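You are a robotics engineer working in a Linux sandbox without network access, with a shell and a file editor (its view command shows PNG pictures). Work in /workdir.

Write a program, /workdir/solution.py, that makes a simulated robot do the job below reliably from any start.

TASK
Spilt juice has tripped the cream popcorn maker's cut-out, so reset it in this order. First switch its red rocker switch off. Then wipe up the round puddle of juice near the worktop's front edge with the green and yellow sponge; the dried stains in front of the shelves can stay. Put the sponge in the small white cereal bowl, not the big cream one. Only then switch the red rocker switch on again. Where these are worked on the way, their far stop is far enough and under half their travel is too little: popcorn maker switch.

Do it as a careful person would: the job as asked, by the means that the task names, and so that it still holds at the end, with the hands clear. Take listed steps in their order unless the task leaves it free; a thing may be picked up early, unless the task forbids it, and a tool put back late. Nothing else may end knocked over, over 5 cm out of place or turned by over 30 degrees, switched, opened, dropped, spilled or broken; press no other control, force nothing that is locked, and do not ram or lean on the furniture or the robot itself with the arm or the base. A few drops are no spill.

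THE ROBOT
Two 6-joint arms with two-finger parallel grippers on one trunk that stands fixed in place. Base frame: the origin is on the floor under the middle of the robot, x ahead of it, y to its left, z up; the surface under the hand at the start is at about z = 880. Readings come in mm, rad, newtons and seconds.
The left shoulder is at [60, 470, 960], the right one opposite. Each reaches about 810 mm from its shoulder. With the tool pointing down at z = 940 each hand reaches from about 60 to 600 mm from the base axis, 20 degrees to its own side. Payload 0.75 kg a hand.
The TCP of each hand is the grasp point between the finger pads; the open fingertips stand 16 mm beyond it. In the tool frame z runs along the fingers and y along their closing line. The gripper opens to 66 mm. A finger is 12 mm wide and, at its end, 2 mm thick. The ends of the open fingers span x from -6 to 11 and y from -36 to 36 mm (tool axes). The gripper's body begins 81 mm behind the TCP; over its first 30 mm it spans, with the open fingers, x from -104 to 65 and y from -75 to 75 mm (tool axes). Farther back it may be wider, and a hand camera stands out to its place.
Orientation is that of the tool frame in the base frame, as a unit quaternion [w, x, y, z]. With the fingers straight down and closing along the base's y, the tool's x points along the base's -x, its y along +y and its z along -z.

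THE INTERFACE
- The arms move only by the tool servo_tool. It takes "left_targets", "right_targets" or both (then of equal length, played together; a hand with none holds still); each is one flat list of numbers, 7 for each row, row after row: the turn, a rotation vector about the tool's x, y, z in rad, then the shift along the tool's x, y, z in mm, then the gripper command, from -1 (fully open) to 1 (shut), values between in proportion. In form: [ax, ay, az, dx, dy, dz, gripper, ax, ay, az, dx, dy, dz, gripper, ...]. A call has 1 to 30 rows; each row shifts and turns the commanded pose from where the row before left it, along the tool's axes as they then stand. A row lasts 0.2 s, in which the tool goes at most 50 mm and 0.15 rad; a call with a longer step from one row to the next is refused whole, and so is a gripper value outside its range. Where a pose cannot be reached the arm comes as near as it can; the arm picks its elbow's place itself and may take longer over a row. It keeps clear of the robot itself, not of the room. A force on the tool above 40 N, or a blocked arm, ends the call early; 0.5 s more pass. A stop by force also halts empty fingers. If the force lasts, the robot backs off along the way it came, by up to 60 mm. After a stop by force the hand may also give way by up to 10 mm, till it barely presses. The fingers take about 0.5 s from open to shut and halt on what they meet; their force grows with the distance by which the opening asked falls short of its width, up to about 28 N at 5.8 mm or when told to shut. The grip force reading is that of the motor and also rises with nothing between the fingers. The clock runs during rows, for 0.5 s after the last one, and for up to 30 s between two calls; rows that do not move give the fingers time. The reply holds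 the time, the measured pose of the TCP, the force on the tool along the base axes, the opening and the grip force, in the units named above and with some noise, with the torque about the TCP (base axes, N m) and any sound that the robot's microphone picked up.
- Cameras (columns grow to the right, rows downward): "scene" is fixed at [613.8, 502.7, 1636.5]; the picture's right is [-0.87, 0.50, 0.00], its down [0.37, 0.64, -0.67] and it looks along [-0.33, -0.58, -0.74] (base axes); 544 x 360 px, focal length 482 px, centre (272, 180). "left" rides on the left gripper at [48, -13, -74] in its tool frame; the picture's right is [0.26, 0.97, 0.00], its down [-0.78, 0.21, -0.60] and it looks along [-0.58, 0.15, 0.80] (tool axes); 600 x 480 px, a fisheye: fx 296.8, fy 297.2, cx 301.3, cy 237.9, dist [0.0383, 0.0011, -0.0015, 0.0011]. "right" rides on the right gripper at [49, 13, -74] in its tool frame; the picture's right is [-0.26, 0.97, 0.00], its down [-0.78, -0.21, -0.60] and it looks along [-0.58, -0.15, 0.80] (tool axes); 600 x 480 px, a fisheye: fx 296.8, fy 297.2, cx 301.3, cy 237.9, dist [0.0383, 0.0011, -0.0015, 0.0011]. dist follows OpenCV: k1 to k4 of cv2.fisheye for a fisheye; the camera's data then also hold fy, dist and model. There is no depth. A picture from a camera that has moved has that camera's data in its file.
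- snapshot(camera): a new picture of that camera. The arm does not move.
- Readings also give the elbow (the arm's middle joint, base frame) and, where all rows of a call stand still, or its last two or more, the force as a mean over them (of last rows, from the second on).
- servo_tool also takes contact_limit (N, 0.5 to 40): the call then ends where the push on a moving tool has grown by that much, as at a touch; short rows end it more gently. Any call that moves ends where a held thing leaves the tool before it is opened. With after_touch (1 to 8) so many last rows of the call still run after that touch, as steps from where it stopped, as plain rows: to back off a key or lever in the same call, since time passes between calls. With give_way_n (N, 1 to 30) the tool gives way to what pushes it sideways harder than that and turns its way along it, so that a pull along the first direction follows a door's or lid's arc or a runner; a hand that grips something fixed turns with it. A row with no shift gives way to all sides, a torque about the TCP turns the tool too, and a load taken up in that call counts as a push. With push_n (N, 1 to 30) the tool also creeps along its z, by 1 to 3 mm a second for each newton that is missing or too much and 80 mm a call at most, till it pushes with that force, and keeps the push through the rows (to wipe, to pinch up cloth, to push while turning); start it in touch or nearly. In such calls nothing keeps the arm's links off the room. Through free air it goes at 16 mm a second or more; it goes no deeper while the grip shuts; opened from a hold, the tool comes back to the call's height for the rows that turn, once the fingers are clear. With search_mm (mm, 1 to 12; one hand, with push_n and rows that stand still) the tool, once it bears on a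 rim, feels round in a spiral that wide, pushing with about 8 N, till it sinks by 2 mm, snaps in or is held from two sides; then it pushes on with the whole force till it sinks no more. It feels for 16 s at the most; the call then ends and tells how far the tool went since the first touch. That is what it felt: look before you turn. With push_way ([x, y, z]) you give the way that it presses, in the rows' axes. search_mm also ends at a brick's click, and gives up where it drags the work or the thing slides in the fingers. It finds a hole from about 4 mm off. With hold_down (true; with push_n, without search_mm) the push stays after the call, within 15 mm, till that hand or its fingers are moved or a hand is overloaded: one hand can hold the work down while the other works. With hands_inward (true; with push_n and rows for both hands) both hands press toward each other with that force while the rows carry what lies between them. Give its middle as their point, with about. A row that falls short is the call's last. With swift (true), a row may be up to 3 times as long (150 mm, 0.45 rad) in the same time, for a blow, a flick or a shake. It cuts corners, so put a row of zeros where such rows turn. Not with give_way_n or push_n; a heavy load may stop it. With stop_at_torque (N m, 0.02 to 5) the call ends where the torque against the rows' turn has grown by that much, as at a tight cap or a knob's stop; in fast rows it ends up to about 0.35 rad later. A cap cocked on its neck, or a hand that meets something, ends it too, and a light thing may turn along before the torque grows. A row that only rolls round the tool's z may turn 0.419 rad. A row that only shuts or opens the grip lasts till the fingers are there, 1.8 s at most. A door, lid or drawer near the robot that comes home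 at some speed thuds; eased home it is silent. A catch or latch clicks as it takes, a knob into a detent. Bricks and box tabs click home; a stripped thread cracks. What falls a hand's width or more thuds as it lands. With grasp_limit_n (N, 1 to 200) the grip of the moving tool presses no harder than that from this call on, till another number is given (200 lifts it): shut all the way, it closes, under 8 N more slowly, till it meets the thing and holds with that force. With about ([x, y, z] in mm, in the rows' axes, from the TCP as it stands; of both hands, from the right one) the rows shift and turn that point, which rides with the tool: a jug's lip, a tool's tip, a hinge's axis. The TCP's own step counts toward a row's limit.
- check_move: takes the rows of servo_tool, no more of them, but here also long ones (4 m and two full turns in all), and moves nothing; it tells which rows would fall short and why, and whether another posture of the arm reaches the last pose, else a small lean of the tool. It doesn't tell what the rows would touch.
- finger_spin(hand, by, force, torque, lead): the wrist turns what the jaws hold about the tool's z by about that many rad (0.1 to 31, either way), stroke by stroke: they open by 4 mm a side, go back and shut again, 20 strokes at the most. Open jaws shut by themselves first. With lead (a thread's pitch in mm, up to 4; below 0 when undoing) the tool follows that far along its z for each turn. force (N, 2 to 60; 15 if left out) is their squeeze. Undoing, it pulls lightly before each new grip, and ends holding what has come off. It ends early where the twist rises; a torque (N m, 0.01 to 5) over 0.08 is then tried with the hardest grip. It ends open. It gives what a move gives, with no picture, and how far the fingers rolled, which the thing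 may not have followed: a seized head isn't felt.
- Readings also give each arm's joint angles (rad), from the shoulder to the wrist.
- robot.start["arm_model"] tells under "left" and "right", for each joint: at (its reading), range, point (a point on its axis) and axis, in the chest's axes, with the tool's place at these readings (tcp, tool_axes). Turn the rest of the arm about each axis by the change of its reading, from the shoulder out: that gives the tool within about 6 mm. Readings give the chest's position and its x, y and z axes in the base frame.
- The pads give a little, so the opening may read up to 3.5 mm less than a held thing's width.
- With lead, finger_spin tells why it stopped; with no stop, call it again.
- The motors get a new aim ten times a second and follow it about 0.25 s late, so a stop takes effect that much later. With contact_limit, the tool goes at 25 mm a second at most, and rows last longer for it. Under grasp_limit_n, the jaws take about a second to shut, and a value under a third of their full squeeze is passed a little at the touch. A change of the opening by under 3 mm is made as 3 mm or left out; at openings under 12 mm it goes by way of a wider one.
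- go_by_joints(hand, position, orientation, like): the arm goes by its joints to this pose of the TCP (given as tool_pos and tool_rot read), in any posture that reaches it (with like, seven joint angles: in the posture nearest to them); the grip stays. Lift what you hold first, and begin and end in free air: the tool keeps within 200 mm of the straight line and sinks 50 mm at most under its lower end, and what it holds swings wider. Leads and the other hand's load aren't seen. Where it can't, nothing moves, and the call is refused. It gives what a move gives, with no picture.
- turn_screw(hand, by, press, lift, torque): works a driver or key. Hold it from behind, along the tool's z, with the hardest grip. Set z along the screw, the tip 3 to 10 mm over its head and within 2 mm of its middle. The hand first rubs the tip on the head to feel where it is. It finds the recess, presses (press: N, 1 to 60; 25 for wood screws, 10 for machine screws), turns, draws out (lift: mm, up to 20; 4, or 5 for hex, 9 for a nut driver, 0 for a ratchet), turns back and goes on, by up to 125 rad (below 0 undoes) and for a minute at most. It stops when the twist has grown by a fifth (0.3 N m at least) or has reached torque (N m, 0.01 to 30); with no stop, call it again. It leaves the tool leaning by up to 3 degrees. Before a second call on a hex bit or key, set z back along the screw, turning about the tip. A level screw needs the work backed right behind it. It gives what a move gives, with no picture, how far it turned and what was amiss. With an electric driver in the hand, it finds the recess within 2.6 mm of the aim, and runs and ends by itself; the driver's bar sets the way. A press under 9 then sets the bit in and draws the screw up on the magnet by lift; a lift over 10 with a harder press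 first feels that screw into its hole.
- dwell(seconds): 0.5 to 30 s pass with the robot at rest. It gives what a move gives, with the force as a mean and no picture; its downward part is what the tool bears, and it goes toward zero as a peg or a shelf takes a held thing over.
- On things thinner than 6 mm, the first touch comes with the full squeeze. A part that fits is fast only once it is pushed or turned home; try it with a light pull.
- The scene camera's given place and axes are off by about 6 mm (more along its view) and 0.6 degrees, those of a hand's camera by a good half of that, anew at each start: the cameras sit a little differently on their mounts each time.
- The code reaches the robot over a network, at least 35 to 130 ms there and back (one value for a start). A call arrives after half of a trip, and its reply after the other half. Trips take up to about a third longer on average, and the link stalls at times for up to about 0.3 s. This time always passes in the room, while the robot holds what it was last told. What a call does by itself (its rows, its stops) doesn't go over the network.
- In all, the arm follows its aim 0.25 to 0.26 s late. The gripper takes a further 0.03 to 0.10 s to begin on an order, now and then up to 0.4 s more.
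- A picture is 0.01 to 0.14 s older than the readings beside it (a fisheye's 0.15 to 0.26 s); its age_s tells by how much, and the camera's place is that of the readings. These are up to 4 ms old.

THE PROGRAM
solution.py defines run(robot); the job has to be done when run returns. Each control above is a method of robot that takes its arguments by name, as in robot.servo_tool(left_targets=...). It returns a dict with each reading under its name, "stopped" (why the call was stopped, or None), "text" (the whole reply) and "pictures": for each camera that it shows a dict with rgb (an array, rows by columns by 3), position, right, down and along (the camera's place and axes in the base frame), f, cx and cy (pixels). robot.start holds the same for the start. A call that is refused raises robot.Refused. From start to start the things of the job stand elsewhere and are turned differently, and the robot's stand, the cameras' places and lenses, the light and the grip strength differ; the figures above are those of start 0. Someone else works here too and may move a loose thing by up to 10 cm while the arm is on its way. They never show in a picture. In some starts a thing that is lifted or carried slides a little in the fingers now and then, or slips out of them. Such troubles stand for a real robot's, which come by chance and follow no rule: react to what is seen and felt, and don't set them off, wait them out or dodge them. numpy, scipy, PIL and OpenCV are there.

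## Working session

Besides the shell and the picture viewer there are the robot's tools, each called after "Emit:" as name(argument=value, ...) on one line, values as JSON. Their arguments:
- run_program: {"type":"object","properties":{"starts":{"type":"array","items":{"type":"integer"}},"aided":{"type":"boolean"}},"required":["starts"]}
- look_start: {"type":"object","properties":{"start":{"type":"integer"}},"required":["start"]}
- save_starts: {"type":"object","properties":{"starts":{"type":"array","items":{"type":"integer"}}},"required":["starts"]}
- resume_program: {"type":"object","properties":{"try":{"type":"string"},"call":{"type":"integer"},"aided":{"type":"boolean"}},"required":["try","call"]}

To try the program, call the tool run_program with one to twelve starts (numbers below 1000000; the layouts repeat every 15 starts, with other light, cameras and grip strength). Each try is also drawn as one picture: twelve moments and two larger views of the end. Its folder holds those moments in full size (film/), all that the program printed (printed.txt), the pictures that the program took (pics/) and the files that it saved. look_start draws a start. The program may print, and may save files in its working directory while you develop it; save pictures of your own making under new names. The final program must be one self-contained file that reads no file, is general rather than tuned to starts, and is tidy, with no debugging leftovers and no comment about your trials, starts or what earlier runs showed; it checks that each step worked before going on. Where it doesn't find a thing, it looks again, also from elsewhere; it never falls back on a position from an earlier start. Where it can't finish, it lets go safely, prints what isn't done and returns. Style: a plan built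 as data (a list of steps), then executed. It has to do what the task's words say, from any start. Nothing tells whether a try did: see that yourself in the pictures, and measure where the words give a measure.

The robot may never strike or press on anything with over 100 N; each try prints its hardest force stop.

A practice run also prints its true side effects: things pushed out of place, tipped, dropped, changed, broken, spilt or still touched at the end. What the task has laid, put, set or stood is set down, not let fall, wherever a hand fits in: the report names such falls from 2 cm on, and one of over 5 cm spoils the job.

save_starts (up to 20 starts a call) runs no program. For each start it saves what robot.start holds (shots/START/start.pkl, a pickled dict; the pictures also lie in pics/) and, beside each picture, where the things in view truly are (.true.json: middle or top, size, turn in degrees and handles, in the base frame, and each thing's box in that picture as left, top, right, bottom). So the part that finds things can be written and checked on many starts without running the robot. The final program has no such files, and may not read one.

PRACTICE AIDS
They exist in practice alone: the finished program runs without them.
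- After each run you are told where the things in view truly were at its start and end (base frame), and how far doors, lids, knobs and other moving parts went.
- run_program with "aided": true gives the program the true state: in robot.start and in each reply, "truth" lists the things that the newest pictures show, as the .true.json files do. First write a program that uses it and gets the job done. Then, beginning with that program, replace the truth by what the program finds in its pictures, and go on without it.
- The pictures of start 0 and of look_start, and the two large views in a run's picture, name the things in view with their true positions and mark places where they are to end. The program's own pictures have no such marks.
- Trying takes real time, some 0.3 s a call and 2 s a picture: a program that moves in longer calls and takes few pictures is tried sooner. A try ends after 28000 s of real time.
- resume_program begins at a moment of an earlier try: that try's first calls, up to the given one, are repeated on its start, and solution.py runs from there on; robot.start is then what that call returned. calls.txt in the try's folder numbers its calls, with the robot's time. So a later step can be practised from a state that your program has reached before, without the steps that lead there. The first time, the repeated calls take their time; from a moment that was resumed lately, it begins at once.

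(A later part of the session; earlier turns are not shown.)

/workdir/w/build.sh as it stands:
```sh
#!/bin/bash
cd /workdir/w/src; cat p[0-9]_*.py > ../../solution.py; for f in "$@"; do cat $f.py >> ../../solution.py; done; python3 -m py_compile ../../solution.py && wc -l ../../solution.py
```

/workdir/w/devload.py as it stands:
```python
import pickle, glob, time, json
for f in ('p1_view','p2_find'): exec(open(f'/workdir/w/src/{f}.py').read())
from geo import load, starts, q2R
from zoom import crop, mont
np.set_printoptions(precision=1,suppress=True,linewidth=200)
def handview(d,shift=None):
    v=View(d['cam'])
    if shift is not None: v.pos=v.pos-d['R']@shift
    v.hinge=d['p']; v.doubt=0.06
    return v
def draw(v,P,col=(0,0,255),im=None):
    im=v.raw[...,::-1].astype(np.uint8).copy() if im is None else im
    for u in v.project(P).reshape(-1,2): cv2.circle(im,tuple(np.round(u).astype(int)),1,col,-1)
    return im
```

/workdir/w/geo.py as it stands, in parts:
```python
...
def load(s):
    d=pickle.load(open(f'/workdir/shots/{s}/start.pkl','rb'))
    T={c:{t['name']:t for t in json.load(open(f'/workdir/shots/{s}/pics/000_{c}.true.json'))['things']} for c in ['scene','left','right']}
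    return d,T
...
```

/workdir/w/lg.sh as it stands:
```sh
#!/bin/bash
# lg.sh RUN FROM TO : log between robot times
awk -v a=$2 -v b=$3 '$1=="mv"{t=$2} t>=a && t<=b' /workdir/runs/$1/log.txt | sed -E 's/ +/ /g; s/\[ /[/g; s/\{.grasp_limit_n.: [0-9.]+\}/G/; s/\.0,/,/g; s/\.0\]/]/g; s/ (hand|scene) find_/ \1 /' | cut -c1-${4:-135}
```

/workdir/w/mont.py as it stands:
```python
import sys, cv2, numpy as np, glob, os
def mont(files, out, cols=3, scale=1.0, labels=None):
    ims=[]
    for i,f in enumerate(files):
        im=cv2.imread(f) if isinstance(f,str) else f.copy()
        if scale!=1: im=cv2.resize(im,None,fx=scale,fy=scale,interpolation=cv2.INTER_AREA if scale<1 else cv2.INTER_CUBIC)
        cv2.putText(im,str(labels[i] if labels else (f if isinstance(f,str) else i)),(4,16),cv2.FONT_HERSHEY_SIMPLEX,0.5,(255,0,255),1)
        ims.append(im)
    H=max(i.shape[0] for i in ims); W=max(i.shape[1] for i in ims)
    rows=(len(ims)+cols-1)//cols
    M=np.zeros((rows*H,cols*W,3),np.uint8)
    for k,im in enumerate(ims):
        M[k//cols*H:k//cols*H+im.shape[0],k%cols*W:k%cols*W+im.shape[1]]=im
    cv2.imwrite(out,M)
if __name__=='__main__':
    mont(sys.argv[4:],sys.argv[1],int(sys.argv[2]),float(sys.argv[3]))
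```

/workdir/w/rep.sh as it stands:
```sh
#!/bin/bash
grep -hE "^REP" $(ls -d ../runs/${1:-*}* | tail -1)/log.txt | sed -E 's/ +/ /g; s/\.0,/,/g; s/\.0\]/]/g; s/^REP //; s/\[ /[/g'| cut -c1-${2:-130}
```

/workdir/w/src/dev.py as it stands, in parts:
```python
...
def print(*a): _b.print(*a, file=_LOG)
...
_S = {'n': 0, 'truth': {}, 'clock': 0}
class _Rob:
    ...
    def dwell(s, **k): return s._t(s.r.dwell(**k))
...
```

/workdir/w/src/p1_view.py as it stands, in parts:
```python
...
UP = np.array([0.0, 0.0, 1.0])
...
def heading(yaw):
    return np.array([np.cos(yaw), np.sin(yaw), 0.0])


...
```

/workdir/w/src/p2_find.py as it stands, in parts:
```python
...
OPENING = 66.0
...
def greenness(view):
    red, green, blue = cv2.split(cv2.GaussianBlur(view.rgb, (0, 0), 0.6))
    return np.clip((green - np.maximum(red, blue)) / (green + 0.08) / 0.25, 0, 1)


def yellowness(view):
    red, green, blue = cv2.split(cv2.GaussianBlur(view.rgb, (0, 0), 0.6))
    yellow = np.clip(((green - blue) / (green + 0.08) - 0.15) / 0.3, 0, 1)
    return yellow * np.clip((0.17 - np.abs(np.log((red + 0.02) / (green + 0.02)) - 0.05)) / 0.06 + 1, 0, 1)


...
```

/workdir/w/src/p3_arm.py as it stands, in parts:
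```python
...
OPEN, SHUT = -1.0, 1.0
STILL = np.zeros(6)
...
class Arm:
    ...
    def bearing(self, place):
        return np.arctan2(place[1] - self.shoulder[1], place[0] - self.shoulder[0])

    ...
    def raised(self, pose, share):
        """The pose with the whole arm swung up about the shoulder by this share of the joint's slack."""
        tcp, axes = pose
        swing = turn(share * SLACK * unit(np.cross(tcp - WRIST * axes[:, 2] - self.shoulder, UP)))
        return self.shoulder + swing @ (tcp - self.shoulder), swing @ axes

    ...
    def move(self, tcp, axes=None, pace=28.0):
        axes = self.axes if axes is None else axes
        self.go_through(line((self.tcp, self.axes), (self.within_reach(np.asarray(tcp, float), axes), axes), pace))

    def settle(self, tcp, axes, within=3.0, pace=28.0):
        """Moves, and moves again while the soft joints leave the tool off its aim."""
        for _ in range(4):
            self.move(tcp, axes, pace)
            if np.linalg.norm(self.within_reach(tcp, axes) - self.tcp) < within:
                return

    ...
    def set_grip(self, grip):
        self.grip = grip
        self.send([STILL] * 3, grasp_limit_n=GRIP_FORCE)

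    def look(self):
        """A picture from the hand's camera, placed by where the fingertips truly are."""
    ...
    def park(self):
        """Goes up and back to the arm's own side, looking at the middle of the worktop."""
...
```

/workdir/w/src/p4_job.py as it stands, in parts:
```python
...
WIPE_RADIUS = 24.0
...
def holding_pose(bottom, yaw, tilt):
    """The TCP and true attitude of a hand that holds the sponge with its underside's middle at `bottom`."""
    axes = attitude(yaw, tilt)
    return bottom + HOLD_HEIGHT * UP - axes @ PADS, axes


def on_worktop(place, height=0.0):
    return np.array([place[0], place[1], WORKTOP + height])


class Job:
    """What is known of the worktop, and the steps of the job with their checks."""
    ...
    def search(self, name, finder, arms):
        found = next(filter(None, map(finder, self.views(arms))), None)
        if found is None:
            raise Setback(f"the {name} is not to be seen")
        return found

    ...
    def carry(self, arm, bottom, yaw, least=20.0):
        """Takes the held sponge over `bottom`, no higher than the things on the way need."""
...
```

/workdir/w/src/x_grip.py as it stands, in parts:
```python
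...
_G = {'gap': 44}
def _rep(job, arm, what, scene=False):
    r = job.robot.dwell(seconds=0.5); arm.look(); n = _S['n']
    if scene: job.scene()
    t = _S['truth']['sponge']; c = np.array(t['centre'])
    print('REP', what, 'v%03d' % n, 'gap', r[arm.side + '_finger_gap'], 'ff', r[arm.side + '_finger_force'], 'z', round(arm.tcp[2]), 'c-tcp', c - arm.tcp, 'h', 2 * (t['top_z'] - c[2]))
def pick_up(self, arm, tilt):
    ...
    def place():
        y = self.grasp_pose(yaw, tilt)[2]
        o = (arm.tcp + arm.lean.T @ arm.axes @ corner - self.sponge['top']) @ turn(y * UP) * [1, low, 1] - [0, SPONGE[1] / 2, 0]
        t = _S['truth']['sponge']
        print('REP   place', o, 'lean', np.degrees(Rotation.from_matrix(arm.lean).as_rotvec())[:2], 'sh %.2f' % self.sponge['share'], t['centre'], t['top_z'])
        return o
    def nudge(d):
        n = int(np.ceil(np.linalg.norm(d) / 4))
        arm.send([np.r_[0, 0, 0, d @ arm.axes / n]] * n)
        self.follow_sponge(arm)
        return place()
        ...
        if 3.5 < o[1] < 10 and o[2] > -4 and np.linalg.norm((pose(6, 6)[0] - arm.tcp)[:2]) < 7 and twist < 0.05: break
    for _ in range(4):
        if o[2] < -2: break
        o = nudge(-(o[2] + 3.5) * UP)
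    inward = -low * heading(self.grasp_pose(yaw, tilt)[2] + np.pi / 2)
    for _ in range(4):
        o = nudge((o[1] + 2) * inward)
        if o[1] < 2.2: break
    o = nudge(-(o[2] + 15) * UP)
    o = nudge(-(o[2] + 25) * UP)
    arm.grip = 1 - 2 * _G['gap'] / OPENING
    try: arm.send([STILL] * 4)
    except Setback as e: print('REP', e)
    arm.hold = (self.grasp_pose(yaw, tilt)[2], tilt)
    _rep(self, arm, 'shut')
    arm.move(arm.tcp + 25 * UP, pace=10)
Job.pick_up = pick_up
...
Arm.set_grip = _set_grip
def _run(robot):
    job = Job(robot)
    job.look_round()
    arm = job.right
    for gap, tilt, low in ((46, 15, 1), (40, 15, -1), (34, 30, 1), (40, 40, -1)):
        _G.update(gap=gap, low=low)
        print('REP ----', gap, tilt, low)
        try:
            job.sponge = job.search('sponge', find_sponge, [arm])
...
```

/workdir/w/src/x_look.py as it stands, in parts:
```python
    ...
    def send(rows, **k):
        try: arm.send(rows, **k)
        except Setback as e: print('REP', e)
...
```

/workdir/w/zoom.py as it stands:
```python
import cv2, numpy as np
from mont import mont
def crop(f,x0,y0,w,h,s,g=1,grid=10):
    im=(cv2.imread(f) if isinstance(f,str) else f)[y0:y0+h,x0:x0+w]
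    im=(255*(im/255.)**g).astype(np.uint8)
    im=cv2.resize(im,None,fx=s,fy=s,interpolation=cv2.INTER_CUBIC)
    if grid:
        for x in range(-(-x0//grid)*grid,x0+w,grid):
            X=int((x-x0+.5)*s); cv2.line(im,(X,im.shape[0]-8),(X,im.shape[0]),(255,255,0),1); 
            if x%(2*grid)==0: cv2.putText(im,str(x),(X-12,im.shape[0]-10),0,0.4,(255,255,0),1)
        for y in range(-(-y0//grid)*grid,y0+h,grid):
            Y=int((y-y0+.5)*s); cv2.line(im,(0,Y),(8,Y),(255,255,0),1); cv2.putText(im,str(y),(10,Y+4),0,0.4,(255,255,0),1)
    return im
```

```bash
cd /workdir/w; ./rep.sh
```

```text
---- 46 15 1
place [0.4 6.3 9.9] lean [-3.2 -0.9] sh 0.76 [431, -191, 896] 912.0
place [-0.3 6.6 -1.3] lean [-3.7 -0.6] sh 0.73 [431, -191, 896] 912.0
place [-0.7 6.3 -3.8] lean [-3.7 -0.5] sh 0.73 [431, -191, 896] 912.0
place [0.1 0.3 -7.6] lean [-4.5 -0.2] sh 0.92 [431, -191, 896] 912.0
place [0.7 0.7 -11.7] lean [-4.4 -0.3] sh 0.89 [431, -192, 896] 912.0
place [1.5 0.7 -23.5] lean [-4.3 -0.9] sh 0.83 [431, -193, 896] 912.0
shut v017 gap 46.8 ff 4.5 z 911 c-tcp [-4.4 -5. -15.3] h 32.0
lifted v018 gap 46.6 ff 4.0 z 934 c-tcp [-4.7 -5.7 -18.4] h 36.0
high v019 gap 46.6 ff 4.2 z 1000 c-tcp [-5.1 -2. -17.5] h 40.0
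wiped v021 gap 46.4 ff 3.0 z 898 c-tcp [-6.9 -4.9 -3.1] h 40.0
after v022 gap 47.0 ff 5.1 z 969 c-tcp [-6. -3.7 -10. ] h 36.0
down v024 gap 66.0 ff 0.1 z 951 c-tcp [-7.4 4.9 -39.7] h 56.0
---- 40 15 -1
place [1.6 6.4 8.5] lean [-2.9 0.7] sh 1.00 [289, -281, 896] 912.0
place [2.4 6.3 -2.9] lean [-2.9 0.3] sh 0.94 [289, -281, 896] 912.0
place [-2. 1.5 -6.5] lean [-3.1 0.2] sh 0.93 [289, -281, 896] 912.0
place [-0.9 1.7 -10.1] lean [-3. -0.1] sh 0.92 [290, -278, 896] 912.0
place [-0.4 2.2 -24. ] lean [-3. -0.5] sh 0.78 [289, -277, 896] 912.0
shut v038 gap 41.2 ff 6.0 z 910 c-tcp [-6.3 1.4 -14.2] h 34.0
lifted v039 gap 41.0 ff 5.7 z 933 c-tcp [-6. 3.1 -16.9] h 36.0
high v040 gap 41.0 ff 5.8 z 999 c-tcp [-5.2 -1.4 -16.9] h 42.0
wiped v042 gap 41.8 ff 7.5 z 898 c-tcp [-5.5 -3.1 -2.7] h 38.0
after v043 gap 41.3 ff 6.6 z 969 c-tcp [-4.4 -1.4 -11.1] h 36.0
down v045 gap 66.0 ff 0.0 z 952 c-tcp [-2.1 -1.9 -56.2] h 32.0
---- 34 30 1
place [6.1 8.5 10.9] lean [-4. -1.7] sh 0.69 [399, -191, 896] 912.0
place [5.6 8.1 -4.5] lean [-4.3 -1.5] sh 0.73 [399, -191, 896] 912.0
place [5.7 0.9 -9.9] lean [-4.6 -1.2] sh 0.93 [400, -193, 896] 912.0
place [5.6 0.8 -12.2] lean [-4.5 -1.2] sh 0.93 [400, -193, 896] 912.0
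place [6.1 1.3 -21.1] lean [-5. -1.7] sh 0.81 [400, -194, 896] 913.0
the right arm stopped in row 2 (right hand): the held thing left the tool; the commanded pose is now the measured one
shut v054 gap 33.4 ff 7.9 z 916 c-tcp [-4.9 -8.8 -18.9] h 34.0
lifted v055 gap 32.9 ff 6.0 z 942 c-tcp [-3.9 -8.4 -23.3] h 40.0
high v056 gap 32.9 ff 6.3 z 1002 c-tcp [-4.6 -4.5 -21.8] h 44.0
wiped v058 gap 34.0 ff 9.1 z 905 c-tcp [-5.9 -7.9 -9.9] h 38.0
after v059 gap 33.0 ff 6.8 z 971 c-tcp [-4.7 -6.1 -22.4] h 44.0
down v061 gap 66.0 ff 0.2 z 956 c-tcp [-2.7 -1.6 -60. ] h 32.0
---- 40 40 -1
place [7.5 5.7 10.4] lean [-4.7 -1.6] sh 0.89 [397, -192, 896] 912.0
place [7.6 6.2 -1.7] lean [-4.4 -1.7] sh 0.95 [397, -192, 896] 912.0
place [7.3 6.3 -4.5] lean [-4.4 -1.8] sh 0.97 [397, -192, 896] 912.0
place [5.7 1.9 -7.1] lean [-4.3 -1.9] sh 0.93 [396, -190, 896] 912.0
place [7. 2. -11.3] lean [-4.2 -1.9] sh 0.84 [396, -190, 896] 912.0
SETBACK the sponge is no longer under the hand
```

```bash
cd /workdir/w; python3 - <<'EOF'
import pickle, numpy as np
from mont import mont
L=[('011_start0',45),('012_start0',30),('018_start0',19),('018_start0',24)]
mont([np.ascontiguousarray(pickle.load(open(f'/workdir/runs/{r}/v{n:03d}.pkl','rb'))['cam']['rgb'][...,::-1]) for r,n in L],'/tmp/a.png',2,0.9,[str(l) for l in L])
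EOF
```

```text
(no output)
```

View /tmp/a.png

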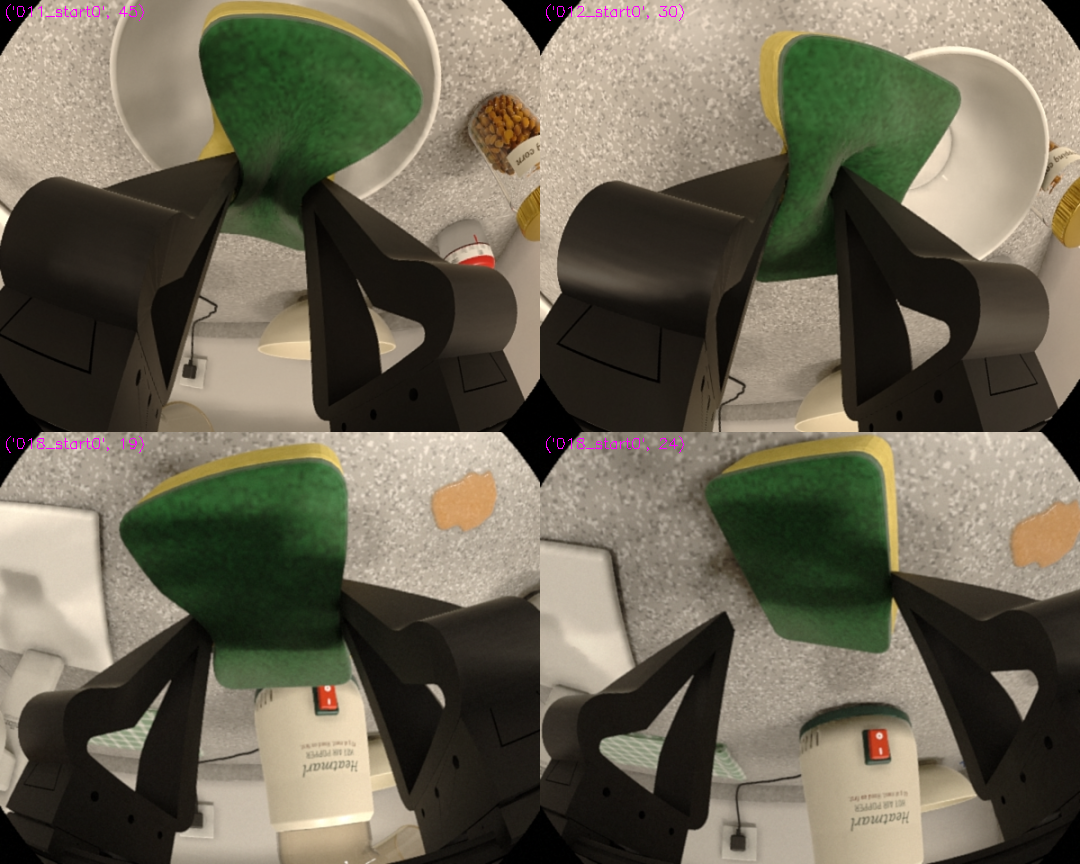

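```bash
cd /workdir/w; ./lg.sh 018_start0 78 112 | cut -c1-110 | head -30; awk '$2>84 && $2<106' ../runs/018_start0/calls.txt | tr '\n' ';'
```

```text
 mv 79 r 11 [400.4 -185.8 960.8] F [-9.4 -10.1 -3.9] gap 47.0 
 mv 81 r 6 [401.6 -186.5 968.8] F [-10.3 -9.2 -3.2] gap 47.0 
REP after v022 gap 47.0 ff 5.1 z 969 c-tcp [-6. -3.7 -10. ] h 36.0
 > set_down 83s right [400. -190. 880.]
 mv 86 r 10 [403.5 -188.1 927.7] F [-3.6 -2.2 2.1] gap 47.0 
 mv 88 r 9 [403.9 -188.6 909.2] F [-0.5 -0.7 5.1] gap 47.0 
 mv 90 r 3 [404.3 -189.2 908.4] F [-0.1 -1.5 4.3] gap 66.0 
 mv 92 r 11 [402.2 -190.3 950.5] F [-10.5 -9.7 -2.7] gap 66.0 
REP down v024 gap 66.0 ff 0.1 z 951 c-tcp [-7.4 4.9 -39.7] h 56.0
 mv 97 r 8 [400.2 -190.3 1029.4] F [-9.5 -6.9 -4.1] gap 66.0 
 mv 100 r 11 [291.1 -238.9 1123.3] F [-0.3 -2.5 0. ] gap 66.0 
REP ---- 40 15 -1
 v025 scene sponge None | true [286, -231, 1088] 
 v026 hand sponge None | true [285, -231, 1088] 
 mv 106 r 10 [284.8 -103. 1122.1] F [-4.4 -13.3 -9.7] gap 66.0 
 mv 110 r 10 [287.8 -239.7 1123.5] F [0.1 -0.9 3.7] gap 66.0 
 v027 hand sponge None | true [281, -231, 1088] 
67 85.8 s servo_tool;68 88.2 s servo_tool;69 89.6 s servo_tool;70 92.4 s servo_tool;71 93.5 s dwell;72 94.6 s dwell;73 94.8 s snapshot;74 97.0 s servo_tool;75 99.8 s servo_tool;76 99.9 s snapshot;77 102.2 s dwell;78 102.3 s snapshot;
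```

```bash
cd /workdir/w; python3 - <<'EOF'
import pickle, numpy as np, cv2
from mont import mont
L=[('018_start0',n) for n in (21,22,26,27)]
ims=[np.ascontiguousarray(pickle.load(open(f'/workdir/runs/{r}/v{n:03d}.pkl','rb'))['cam']['rgb'][...,::-1]) for r,n in L]
ims=[np.clip(255*(im/255.)**0.7,0,255).astype(np.uint8)[:340] for im in ims]
mont(ims,'/tmp/a.png',2,1.0,[str(l) for l in L])
for n in (24,25,26,27,28):
    print(pickle.load(open(f'/workdir/runs/018_start0/v{n:03d}.pkl','rb'))['truth']['sponge'])
EOF
```

```text
{'name': 'sponge', 'centre': [395.0, -185.0, 911.0], 'corners': [[448.0, -202.0, 908.0], [427.0, -140.0, 908.0], [342.0, -168.0, 913.0], [363.0, -230.0, 913.0]], 'top_z': 939.0}
{'name': 'sponge', 'centre': [286.0, -231.0, 1088.0], 'corners': [[340.0, -239.0, 1092.0], [310.0, -181.0, 1089.0], [231.0, -223.0, 1083.0], [261.0, -281.0, 1087.0]], 'top_z': 1115.0}
{'name': 'sponge', 'centre': [285.0, -231.0, 1088.0], 'corners': [[340.0, -239.0, 1090.0], [309.0, -182.0, 1087.0], [230.0, -224.0, 1084.0], [261.0, -281.0, 1088.0]], 'top_z': 1114.0}
{'name': 'sponge', 'centre': [279.0, -96.0, 1086.0], 'corners': [[334.0, -105.0, 1086.0], [304.0, -47.0, 1085.0], [224.0, -87.0, 1086.0], [254.0, -145.0, 1087.0]], 'top_z': 1112.0}
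{'name': 'sponge', 'centre': [364.0, -194.0, 1053.0], 'corners': [[415.0, -214.0, 1060.0], [398.0, -151.0, 1057.0], [313.0, -175.0, 1045.0], [330.0, -238.0, 1048.0]], 'top_z': 1082.0}
```

View /tmp/a.png

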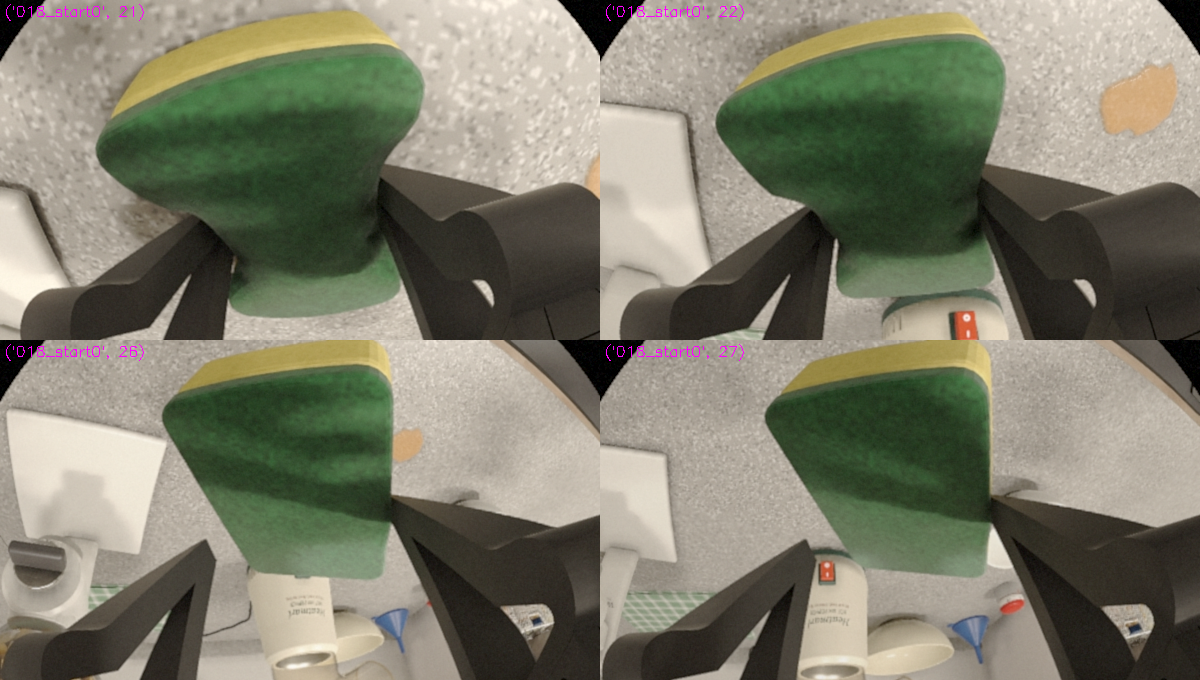

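```bash
cd /workdir/w; python3 - <<'EOF'
s=open('src/x_grip.py').read()
s=s[:s.index('def _run(robot):')]
s=s.replace("        print('REP   place'","        print('   place'")
s=s.replace("    o = nudge(-(o[2] + 15) * UP)\n    o = nudge(-(o[2] + 25) * UP)\n","    o = nudge(-(o[2] + 16) * UP)\n    d = -(o[2] + 24) * UP\n    arm.send([np.r_[0, 0, 0, d @ arm.axes / 3]] * 3)\n")
s=s.replace("    _rep(self, arm, 'shut')\n","")
s+='''
def _area(v): return float((np.maximum(greenness(v), yellowness(v)) > 0.5).sum())
def _wipe(arm, spot, push):
    tcp, axes = holding_pose(spot, *arm.hold)
    arm.move(tcp, arm.lean @ axes, pace=8)
    angles = np.arange(0, 4 * np.pi + 0.01, np.pi / 6)
    radii = WIPE_RADIUS * np.minimum(np.minimum(angles, angles[::-1]) / (np.pi / 2), 1)
    path = np.array([radius * heading(angle) for radius, angle in zip(radii, angles)])
    rows = [np.r_[0, 0, 0, step @ arm.axes] for step in np.diff(path, axis=0)]
    arm.send([STILL] * 4 + rows, push_n=push, push_way=[float(v) for v in -UP @ arm.axes])
    z = arm.tcp[2]
    arm.settle(tcp + 25 * UP, arm.lean @ axes, within=8, pace=12)
    return z
def _plain(arm, poses, **k):
    path = [(arm.tcp, arm.axes), *poses]
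    arm.send([np.r_[Rotation.from_matrix(a.T @ b).as_rotvec(), (q - p) @ a] for (p, a), (q, b) in zip(path, path[1:])], **k)
def _run(robot):
    job = Job(robot)
    for arm in job.arms: arm.park()
    job.switch = job.search("switch", rough_switch, [job.right]); job.bowl = job.search("bowl", find_bowl, job.arms[::-1])
    arm = job.right
    rng = np.random.default_rng(int(abs(robot.start['right_tool_pos'][1]) * 10))
    for k in range(12):
        var = k % 4
        tilt = rng.choice([10, 20, 30]); low = rng.choice([-1, 1]); push = rng.choice([0, 3])
        _G.update(gap=38, low=low)
        try:
            job.sponge = job.search('sponge', find_sponge, [arm])
            job.pick_up(arm, np.radians(tilt))
            spot = on_worktop(job.switch['pivot'] + [-215 + rng.uniform(-20, 20), -60 + rng.uniform(-20, 20), 0]); off = rng.choice([0, 35, -35]); yaw = arm.bearing(spot) + np.radians(off)
            job.carry(arm, spot, yaw)
            zw = _wipe(arm, spot, int(push)) if push else 0
            arm.look(); t = _S['truth']['sponge']; rel = t['centre'][2] - arm.tcp[2]
            tcp, axes = holding_pose(spot, *arm.hold)
            arm.settle(tcp + 15 * UP, arm.lean @ axes, within=4, pace=10)
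            arm.move(tcp + (8 if var == 3 else 0) * UP, arm.lean @ axes, pace=6)
            z0 = arm.tcp[2]
            if var in (1, 2): _plain(arm, [arm.raised((arm.tcp, arm.axes), s) for s in (0.4, 0.8)])
            z1 = arm.tcp[2]; p1 = arm.tcp
            arm.hold = None; arm.set_grip(OPEN)
            if var in (0, 3): arm.move(arm.tcp + 35 * UP, pace=8)
            if var == 1: _plain(arm, [(arm.tcp + h * UP, arm.axes) for h in np.linspace(5, 35, 7)])
            if var == 2: _plain(arm, [(arm.tcp + 35 * UP, arm.axes)])
            a1 = _area(arm.look()); t1 = _S['truth']['sponge']; drift = (arm.tcp - p1) @ arm.axes[:, 1]; z2 = arm.tcp[2]
            arm.move(arm.tcp + 20 * UP, pace=8)
            a2 = _area(arm.look()); t2 = _S['truth']['sponge']
            print('REP var', var, 'tilt', tilt, 'low', low, 'push', push, 'off', off, 'zw %.0f rel %.0f z %.0f %.0f %.0f %.0f drift %.1f' % (zw, rel, z0, z1, z2, arm.tcp[2], drift), 'ratio %.2f' % (a2 / a1), t1['top_z'], t2['top_z'], 'STUCK' if t2['top_z'] > 915 else '')
            if t2['top_z'] > 915:
                for _ in range(3):
                    arm.move(tcp + 2 * UP, pace=8); _plain(arm, [(arm.tcp + 45 * UP, arm.axes), (arm.tcp + 70 * UP, arm.axes)])
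                    arm.look(); print('REP    again', _S['truth']['sponge']['top_z'])
                    if _S['truth']['sponge']['top_z'] < 915: break
            job.sponge = {'top': spot + 32 * UP, 'yaw': yaw}
        except Setback as e:
            print('REP SETBACK', var, e)
            arm.hold = None
            arm.set_grip(OPEN)
        arm.park()
'''
open('src/x_grip.py','w').write(s)
EOF
./build.sh dev x_grip
```

```text
1164 ../../solution.py
```

Emit:
run_program(starts=[0,3,4], aided=true)

```text
start 0: the program ran to its end; ended at 551 s after 359 calls; force stops 0; side effects: sponge was dropped, not set down; sponge was let fall 19 cm into its place; picture: runs/019_start0/film.png
truly, at the start (base frame, mm): popcorn maker switch middle [572.0, -110.0, 932.0], turned to 12.0 degrees (shut -12.0, open 12.0); sponge middle [431.0, -191.0, 896.0]; cereal bowl middle [465.0, 167.0, 914.0], turned -119.0 degrees; dispenser knob middle [418.0, -406.0, 1031.0], turned to -0.0 degrees (shut 0.0, open 360.0); dispenser lid middle [470.0, -420.0, 1259.0], turned -105.0 degrees; cereal dispenser middle [480.0, -423.0, 1060.0], turned -105.0 degrees; popcorn maker hood middle [650.0, -69.0, 1117.0], turned 180.0 degrees; jar lid middle [550.0, 320.0, 972.0], turned -80.0 degrees; popcorn maker middle [648.0, -110.0, 971.0], turned 180.0 degrees; popping corn jar middle [550.0, 320.0, 927.0], turned -80.0 degrees
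truly, at the end (base frame, mm): popcorn maker switch middle [572.0, -110.0, 932.0], turned to 12.0 degrees (shut -12.0, open 12.0); sponge middle [380.0, -164.0, 896.0]; cereal bowl middle [465.0, 167.0, 914.0], turned -119.0 degrees; dispenser knob middle [418.0, -406.0, 1031.0], turned to -0.0 degrees (shut 0.0, open 360.0); cereal dispenser middle [480.0, -423.0, 1060.0], turned -105.0 degrees; jar lid middle [550.0, 320.0, 972.0], turned -80.0 degrees; popping corn jar middle [550.0, 320.0, 927.0], turned -80.0 degrees; popcorn maker hood middle [650.0, -69.0, 1117.0], turned 180.0 degrees; popcorn maker middle [648.0, -110.0, 971.0], turned 180.0 degrees
truly, parts that move: popcorn maker switch turns from -12 (shut) to 12 (open) degrees: 12 at the start, 12 to 12 on the way, 12 at the end; dispenser knob turns from 0 (shut) to 360 (open) degrees: -0 at the start, -0 to -0 on the way, -0 at the end

start 3: the program ran to its end; ended at 646 s after 433 calls; force stops 0; side effects: sponge is still touched; picture: runs/019_start3/film.png
truly, at the start (base frame, mm): popcorn maker switch middle [572.0, -110.0, 932.0], turned to 12.0 degrees (shut -12.0, open 12.0); sponge middle [429.0, -172.0, 896.0]; cereal bowl middle [452.0, 140.0, 914.0], turned 17.0 degrees; dispenser knob middle [418.0, -406.0, 1031.0], turned to -0.0 degrees (shut 0.0, open 360.0); cereal dispenser middle [480.0, -423.0, 1060.0], turned -105.0 degrees; popcorn maker hood middle [650.0, -69.0, 1117.0], turned -180.0 degrees; jar lid middle [550.0, 320.0, 972.0], turned -80.0 degrees; popcorn maker middle [648.0, -110.0, 971.0], turned -180.0 degrees; popping corn jar middle [550.0, 320.0, 927.0], turned -80.0 degrees
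truly, at the end (base frame, mm): popcorn maker switch middle [572.0, -110.0, 932.0], turned to 12.0 degrees (shut -12.0, open 12.0); sponge middle [288.0, -238.0, 1086.0]; cereal bowl middle [452.0, 140.0, 914.0], turned 17.0 degrees; dispenser knob middle [418.0, -406.0, 1031.0], turned to -0.0 degrees (shut 0.0, open 360.0); cereal dispenser middle [480.0, -423.0, 1060.0], turned -105.0 degrees; jar lid middle [550.0, 320.0, 972.0], turned -80.0 degrees; popping corn jar middle [550.0, 320.0, 927.0], turned -80.0 degrees; popcorn maker hood middle [650.0, -69.0, 1117.0], turned -180.0 degrees; popcorn maker middle [648.0, -110.0, 971.0], turned -180.0 degrees
truly, parts that move: popcorn maker switch turns from -12 (shut) to 12 (open) degrees: 12 at the start, 12 to 12 on the way, 12 at the end; dispenser knob turns from 0 (shut) to 360 (open) degrees: -0 at the start, -0 to -0 on the way, -0 at the end

start 4: the program ran to its end; ended at 630 s after 454 calls; force stops 0; side effects: sponge on the floor; picture: runs/019_start4/film.png
truly, at the start (base frame, mm): popcorn maker switch middle [622.0, -110.0, 932.0], turned to 12.0 degrees (shut -12.0, open 12.0); sponge middle [324.0, -216.0, 896.0]; cereal bowl middle [544.0, 149.0, 914.0], turned -164.0 degrees; dispenser knob middle [468.0, -406.0, 1031.0], turned to -0.0 degrees (shut 0.0, open 360.0); dispenser lid middle [520.0, -420.0, 1259.0], turned -105.0 degrees; cereal dispenser middle [530.0, -423.0, 1060.0], turned -105.0 degrees; popcorn maker hood middle [700.0, -69.0, 1117.0], turned 180.0 degrees; jar lid middle [600.0, 320.0, 972.0], turned -80.0 degrees; popping corn jar middle [600.0, 320.0, 927.0], turned -80.0 degrees
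truly, at the end (base frame, mm): popcorn maker switch middle [622.0, -110.0, 932.0], turned to 12.0 degrees (shut -12.0, open 12.0); sponge middle [143.0, -299.0, 16.0]; cereal bowl middle [544.0, 149.0, 914.0], turned -164.0 degrees; dispenser knob middle [468.0, -406.0, 1031.0], turned to -0.0 degrees (shut 0.0, open 360.0); dispenser lid middle [520.0, -420.0, 1259.0], turned -105.0 degrees; cereal dispenser middle [530.0, -423.0, 1060.0], turned -105.0 degrees; jar lid middle [600.0, 320.0, 972.0], turned -80.0 degrees; popping corn jar middle [600.0, 320.0, 927.0], turned -80.0 degrees; popcorn maker hood middle [700.0, -69.0, 1117.0], turned 180.0 degrees
truly, parts that move: popcorn maker switch turns from -12 (shut) to 12 (open) degrees: 12 at the start, 12 to 12 on the way, 12 at the end; dispenser knob turns from 0 (shut) to 360 (open) degrees: -0 at the start, -0 to -0 on the way, -0 at the end; right pantry counter cupboard door turns from 0 (shut) to 94 (open) degrees: 0 at the start, 0 to 0 on the way, 0 at the end
```

```bash
cd /workdir/w; for s in 0 3 4; do ./rep.sh 019_start$s; done
```

```text
the right arm stopped in row 2 (right hand): the held thing left the tool; the commanded pose is now the measured one
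var 0 tilt 30 low 1 push 0 off -35 zw 0 rel -23 z 912 912 942 962 drift -4.2 ratio 0.76 912.0 912.0 
the right arm stopped in row 2 (right hand): the held thing left the tool; the commanded pose is now the measured one
var 1 tilt 10 low -1 push 0 off 0 zw 0 rel -20 z 913 915 943 978 drift -0.5 ratio 1.00 946.0 981.0 STUCK
again 974.0
again 984.0
again 988.0
SETBACK 2 the sponge is not to be seen
SETBACK 3 the sponge is not to be seen
SETBACK 0 the sponge is not to be seen
the right arm stopped in row 2 (right hand): the held thing left the tool; the commanded pose is now the measured one
var 1 tilt 20 low 1 push 0 off -35 zw 0 rel -20 z 913 915 945 980 drift -1.8 ratio 1.02 931.0 967.0 STUCK
again 958.0
again 972.0
again 977.0
SETBACK 2 the sponge is not to be seen
SETBACK 3 the sponge is not to be seen
SETBACK 0 the sponge is not to be seen
SETBACK 1 the sponge is not to be seen
SETBACK 2 the sponge is not to be seen
the right arm stopped in row 4 (right hand): the held thing left the tool; the commanded pose is now the measured one
var 3 tilt 10 low -1 push 0 off 0 zw 0 rel -17 z 919 919 952 972 drift -1.2 ratio 0.79 912.0 912.0 
var 0 tilt 30 low -1 push 3 off -35 zw 906 rel -21 z 914 914 942 964 drift -2.9 ratio 0.73 912.0 912.0 
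var 1 tilt 10 low -1 push 3 off 35 zw 905 rel -20 z 913 914 944 979 drift 0.6 ratio 0.66 912.0 912.0 
the right arm stopped in row 4 (right hand): the held thing left the tool; the commanded pose is now the measured one
var 2 tilt 20 low 1 push 3 off 35 zw 903 rel -20 z 913 914 945 980 drift -0.7 ratio 0.62 912.0 912.0 
SETBACK 3 the right arm stopped in row 5 (right hand): the held thing left the tool; the commanded pose is now the measured one
the right arm stopped in row 3 (right hand): the held thing left the tool; the commanded pose is now the measured one
var 0 tilt 30 low 1 push 3 off -35 zw 905 rel -20 z 914 914 943 963 drift -2.5 ratio 0.78 912.0 912.0 
the right arm stopped in row 4 (right hand): the held thing left the tool; the commanded pose is now the measured one
var 1 tilt 20 low 1 push 0 off -35 zw 0 rel -29 z 914 917 942 976 drift -3.2 ratio 1.00 943.0 978.0 STUCK
again 912.0
var 2 tilt 10 low 1 push 3 off 35 zw 905 rel -21 z 913 914 945 979 drift 0.6 ratio 0.55 929.0 912.0 
the right arm stopped in row 4 (right hand): the held thing left the tool; the commanded pose is now the measured one
var 3 tilt 30 low -1 push 0 off 35 zw 0 rel -27 z 920 920 949 969 drift 0.1 ratio 0.75 912.0 912.0 
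the right arm stopped in row 4 (right hand): the held thing left the tool; the commanded pose is now the measured one
var 0 tilt 20 low -1 push 3 off -35 zw 909 rel -26 z 915 915 941 961 drift -2.8 ratio 0.97 926.0 946.0 STUCK
again 950.0
again 968.0
again 967.0
SETBACK 1 the sponge is not to be seen
SETBACK 2 the sponge is not to be seen
SETBACK 3 the sponge is not to be seen
the right arm stopped in row 2 (right hand): the held thing left the tool; the commanded pose is now the measured one
var 0 tilt 20 low 1 push 0 off 35 zw 0 rel -23 z 915 915 944 963 drift 3.6 ratio 0.96 930.0 949.0 STUCK
again 955.0
again 912.0
the right arm stopped in row 1 (right hand): the held thing left the tool; the commanded pose is now the measured one
var 1 tilt 10 low 1 push 3 off 0 zw 904 rel -20 z 915 915 945 979 drift 0.8 ratio 0.67 912.0 912.0 
the right arm stopped in row 1 (right hand): the held thing left the tool; the commanded pose is now the measured one
var 2 tilt 10 low 1 push 0 off -35 zw 0 rel -21 z 912 913 943 976 drift -2.8 ratio 0.64 929.0 912.0 
the right arm stopped in row 2 (right hand): the held thing left the tool; the commanded pose is now the measured one
var 3 tilt 20 low 1 push 0 off -35 zw 0 rel -24 z 920 920 949 970 drift -2.1 ratio 0.78 912.0 912.0 
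SETBACK 0 the right arm stopped in row 7 (right hand): the held thing left the tool; the commanded pose is now the measured one
the right arm stopped in row 1 (right hand): the held thing left the tool; the commanded pose is now the measured one
var 1 tilt 20 low 1 push 0 off 0 zw 0 rel -19 z 913 914 944 977 drift 0.7 ratio 0.66 912.0 912.0 
the right arm stopped in row 2 (right hand): the held thing left the tool; the commanded pose is now the measured one
var 2 tilt 30 low -1 push 0 off 0 zw 0 rel -22 z 914 919 942 975 drift -0.6 ratio 0.58 912.0 912.0 
the right arm stopped in row 2 (right hand): the held thing left the tool; the commanded pose is now the measured one
var 3 tilt 20 low -1 push 3 off -35 zw 900 rel -14 z 915 915 948 969 drift -1.9 ratio 1.01 936.0 957.0 STUCK
again 912.0
SETBACK 0 the right arm stopped in row 4 (right hand): the held thing left the tool; the commanded pose is now the measured one
the right arm stopped in row 2 (right hand): the held thing left the tool; the commanded pose is now the measured one
var 1 tilt 10 low -1 push 0 off 35 zw 0 rel -20 z 913 914 944 978 drift 4.1 ratio 0.98 930.0 966.0 STUCK
again 956.0
again 971.0
again 975.0
SETBACK 2 the sponge is not to be seen
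SETBACK 3 the sponge is not to be seen
```

```bash
cd /workdir/w; ./lg.sh 019_start0 60 112 | grep -E "mv|place" | cut -c1-120 | head -24; awk '$2>88 && $2<100' ../runs/019_start0/calls.txt | tr '\n' ';'
```

```text
 mv 62 r 8 [374.7 -146.1 1028.7] F [-6.1 -9.8 -3.1] gap 66.0 
 mv 65 r 11 [290.3 -239.1 1124.7] F [0.9 -0.8 4.3] gap 66.0 
 mv 67 l 6 [289.5 242. 1119.2] F [-2.8 6.3 -3.4] gap 66.0 
 mv 69 r 3 [290.1 -239.1 1123.7] F [-0.1 -2.2 3.3] gap 66.0 
 mv 71 r 11 [350.9 -146.7 996.2] F [-9.1 -11.2 -4.1] gap 66.0 
 mv 76 r 8 [379. -146.5 978.9] F [-0.7 -1.7 3. ] gap 66.0 
 mv 80 r 10 [378.5 -152.9 945. ] F [0.4 1.3 6.2] gap 66.0 
 place [-0.1 5.9 8.6] lean [-2.5 0.5] sh 1.00 [372, -148, 896] 912.0
 mv 83 r 4 [379.2 -152.4 933.2] F [1.2 1.7 6.1] gap 66.0 
 place [1.1 5.6 -2.4] lean [-2.7 0.1] sh 0.95 [372, -148, 896] 912.0
 mv 86 r 2 [376.1 -148.8 928.2] F [-10.2 -11. -1.4] gap 66.0 
 place [-1.6 1.8 -6.7] lean [-2.5 -0.1] sh 0.91 [372, -148, 896] 912.0
 mv 89 r 3 [378.8 -145.3 923. ] F [1.3 0.1 6. ] gap 66.0 
 place [-0. 2. -12.] lean [-0.4 0.5] sh 0.85 [370, -145, 897] 914.0
 mv 92 r 3 [378.1 -145.6 911.6] F [1.3 1.4 6.3] gap 66.0 
 mv 94 r 4 [378.2 -145.8 910.9] F [-3.9 -5.6 -0.9] gap 37.9 stopped in row 2 (right hand): the held thing left the tool;
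 mv 96 r 8 [376.1 -146.4 938.9] F [-10.9 -11.5 -2.7] gap 37.6 
 mv 99 r 11 [375.3 -175.2 931.6] F [-1.1 -0.1 3.8] gap 37.6 
 mv 102 r 6 [372. -177.3 924.5] F [-2.2 -3.5 2.5] gap 37.6 
 mv 104 r 8 [375. -176.1 913. ] F [1.3 0.7 9. ] gap 37.8 
 mv 106 r 2 [374.7 -175.8 914.6] F [10.7 10.7 0.7] gap 37.7 
 mv 107 r 3 [374.3 -176.3 914.8] F [5.9 6.8 -3.3] gap 65.8 
 mv 109 r 7 [372.6 -178.1 942.2] F [0.7 0.8 -9.2] gap 65.8 
 mv 112 r 8 [372.3 -178.9 977.9] F [-9.8 -10.2 -4.3] gap 65.8 
66 89.2 s servo_tool;67 90.3 s dwell;68 90.5 s snapshot;69 92.3 s servo_tool;70 94.2 s servo_tool;71 96.4 s servo_tool;72 99.2 s servo_tool;
```

```bash
cd /workdir/w; cat > src/x_look.py <<'EOF'

# EXPERIMENT close in steps, open and lift after each
def _run(robot):
    job = Job(robot); arm = job.right
    arm.mount_error = np.array([-0.2, -1.1, 2.2])
    def rep(w):
        r = robot.dwell(seconds=0.5)
        v = arm.look(); n = _S['n']; t = _S['truth']['sponge']
        print('REP %s v%03d' % (w, n), 'tcp', arm.tcp, 'gap', r['right_finger_gap'], 'ff', r['right_finger_force'], 'c', t['centre'], t['top_z'])
    def send(rows, **k):
        try: arm.send(rows, **k)
        except Setback as e: print('REP', str(e)[:70])
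    def gap(g):
        arm.grip = 1 - 2 * g / OPENING; send([STILL] * 3)
    rep('down')
    for g in (60, 56, 52, 48, 44, 40, 36, 32, 28, 36, 44, 52, 58, 62, 66):
        gap(g); rep(g)
    for k in range(4):
        arm.move(arm.tcp + 12 * UP, pace=6); rep('up')
EOF
./build.sh dev x_look
```

```text
1062 ../../solution.py
```

Emit:
resume_program(try="019_start0", call=69, aided=true)

```text
start 0: the program ran to its end; ended at 169 s after 79 calls; force stops 0; side effects: sponge is still touched; sponge was laid on the spill, not wiped over it; picture: runs/020_start0/film.png
truly, at the start (base frame, mm): popcorn maker switch middle [572.0, -110.0, 932.0], turned to 12.0 degrees (shut -12.0, open 12.0); sponge middle [431.0, -191.0, 896.0]; cereal bowl middle [465.0, 167.0, 914.0], turned -119.0 degrees; dispenser knob middle [418.0, -406.0, 1031.0], turned to -0.0 degrees (shut 0.0, open 360.0); dispenser lid middle [470.0, -420.0, 1259.0], turned -105.0 degrees; cereal dispenser middle [480.0, -423.0, 1060.0], turned -105.0 degrees; popcorn maker hood middle [650.0, -69.0, 1117.0], turned 180.0 degrees; jar lid middle [550.0, 320.0, 972.0], turned -80.0 degrees; popcorn maker middle [648.0, -110.0, 971.0], turned 180.0 degrees; popping corn jar middle [550.0, 320.0, 927.0], turned -80.0 degrees
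truly, at the end (base frame, mm): popcorn maker switch middle [572.0, -110.0, 932.0], turned to 12.0 degrees (shut -12.0, open 12.0); sponge middle [369.0, -143.0, 948.0]; cereal bowl middle [465.0, 167.0, 914.0], turned -119.0 degrees; dispenser knob middle [418.0, -406.0, 1031.0], turned to -0.0 degrees (shut 0.0, open 360.0); popcorn maker middle [648.0, -110.0, 971.0], turned 180.0 degrees; jar lid middle [550.0, 320.0, 972.0], turned -80.0 degrees; cereal dispenser middle [480.0, -423.0, 1060.0], turned -105.0 degrees; popcorn maker hood middle [650.0, -69.0, 1117.0], turned 180.0 degrees; popping corn jar middle [550.0, 320.0, 927.0], turned -80.0 degrees
truly, parts that move: popcorn maker switch turns from -12 (shut) to 12 (open) degrees: 12 at the start, 12 to 12 on the way, 12 at the end; dispenser knob turns from 0 (shut) to 360 (open) degrees: -0 at the start, -0 to -0 on the way, -0 at the end
```

```bash
cd /workdir/w; ./rep.sh; cat > t2.py <<'EOF'
from devload import *
import sys
ims=[]
for n in sys.argv[3:]:
    d=pickle.load(open(f'/workdir/runs/{sys.argv[1]}/v{int(n):03d}.pkl','rb'))
    im=np.ascontiguousarray(d['cam']['rgb'][...,::-1])
    im=np.clip(255*(im/255.)**0.6,0,255).astype(np.uint8)
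    ims.append(im[0:320,90:500])
mont(ims,'/tmp/a.png',int(sys.argv[2]),1.0,sys.argv[3:])
EOF
python3 t2.py $(ls ../runs | tail -1) 3 1 4 6 8 10 13 16 18 20
```

```text
down v001 tcp [377.8 -145.8 910.8] gap 66.0 ff 0.0 c [369, -145, 896] 912.0
60 v002 tcp [377.5 -145.8 909.6] gap 58.2 ff 1.7 c [369, -145, 896] 912.0
56 v003 tcp [377.4 -145.7 909.2] gap 54.7 ff 2.6 c [369, -145, 896] 912.0
the right arm stopped in row 2 (right hand): the held thing left the t
52 v004 tcp [378.1 -145.9 909.3] gap 52.0 ff 3.8 c [369, -145, 896] 912.0
the right arm stopped in row 2 (right hand): the held thing left the t
48 v005 tcp [377.5 -145.6 910.1] gap 46.6 ff 5.1 c [369, -145, 896] 913.0
44 v006 tcp [377.7 -145.6 910.4] gap 44.4 ff 5.0 c [369, -144, 896] 913.0
the right arm stopped in row 2 (right hand): the held thing left the t
40 v007 tcp [377.9 -145.2 911.3] gap 39.6 ff 6.0 c [369, -144, 897] 914.0
the right arm stopped in row 3 (right hand): the held thing left the t
36 v008 tcp [378.4 -144.8 912. ] gap 37.4 ff 6.6 c [370, -143, 897] 914.0
the right arm stopped in row 1 (right hand): the held thing left the t
32 v009 tcp [378. -144.1 912. ] gap 30.5 ff 8.2 c [369, -143, 897] 915.0
28 v010 tcp [378.3 -144.1 912.8] gap 29.8 ff 9.0 c [370, -143, 897] 915.0
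36 v011 tcp [378.1 -144. 913.1] gap 37.2 ff 6.2 c [369, -143, 897] 915.0
44 v012 tcp [378.1 -143.8 913.4] gap 44.2 ff 4.8 c [370, -143, 897] 915.0
52 v013 tcp [378.1 -144. 912.5] gap 52.0 ff 3.0 c [370, -143, 897] 913.0
58 v014 tcp [377.6 -144. 912.6] gap 58.6 ff 1.3 c [369, -143, 897] 913.0
62 v015 tcp [378.2 -143.5 912.2] gap 62.0 ff 0.5 c [370, -143, 897] 913.0
66 v016 tcp [377.8 -143.9 912.3] gap 66.0 ff 0.1 c [369, -143, 896] 912.0
up v017 tcp [377.9 -143.8 928.6] gap 66.0 ff 0.1 c [369, -143, 912] 928.0
up v018 tcp [376.8 -143.7 940.9] gap 66.0 ff 0.1 c [368, -143, 924] 940.0
up v019 tcp [377. -143.9 952.2] gap 66.0 ff 0.1 c [368, -143, 936] 952.0
up v020 tcp [377.2 -143.6 964. ] gap 66.0 ff 0.2 c [369, -143, 948] 963.0
```

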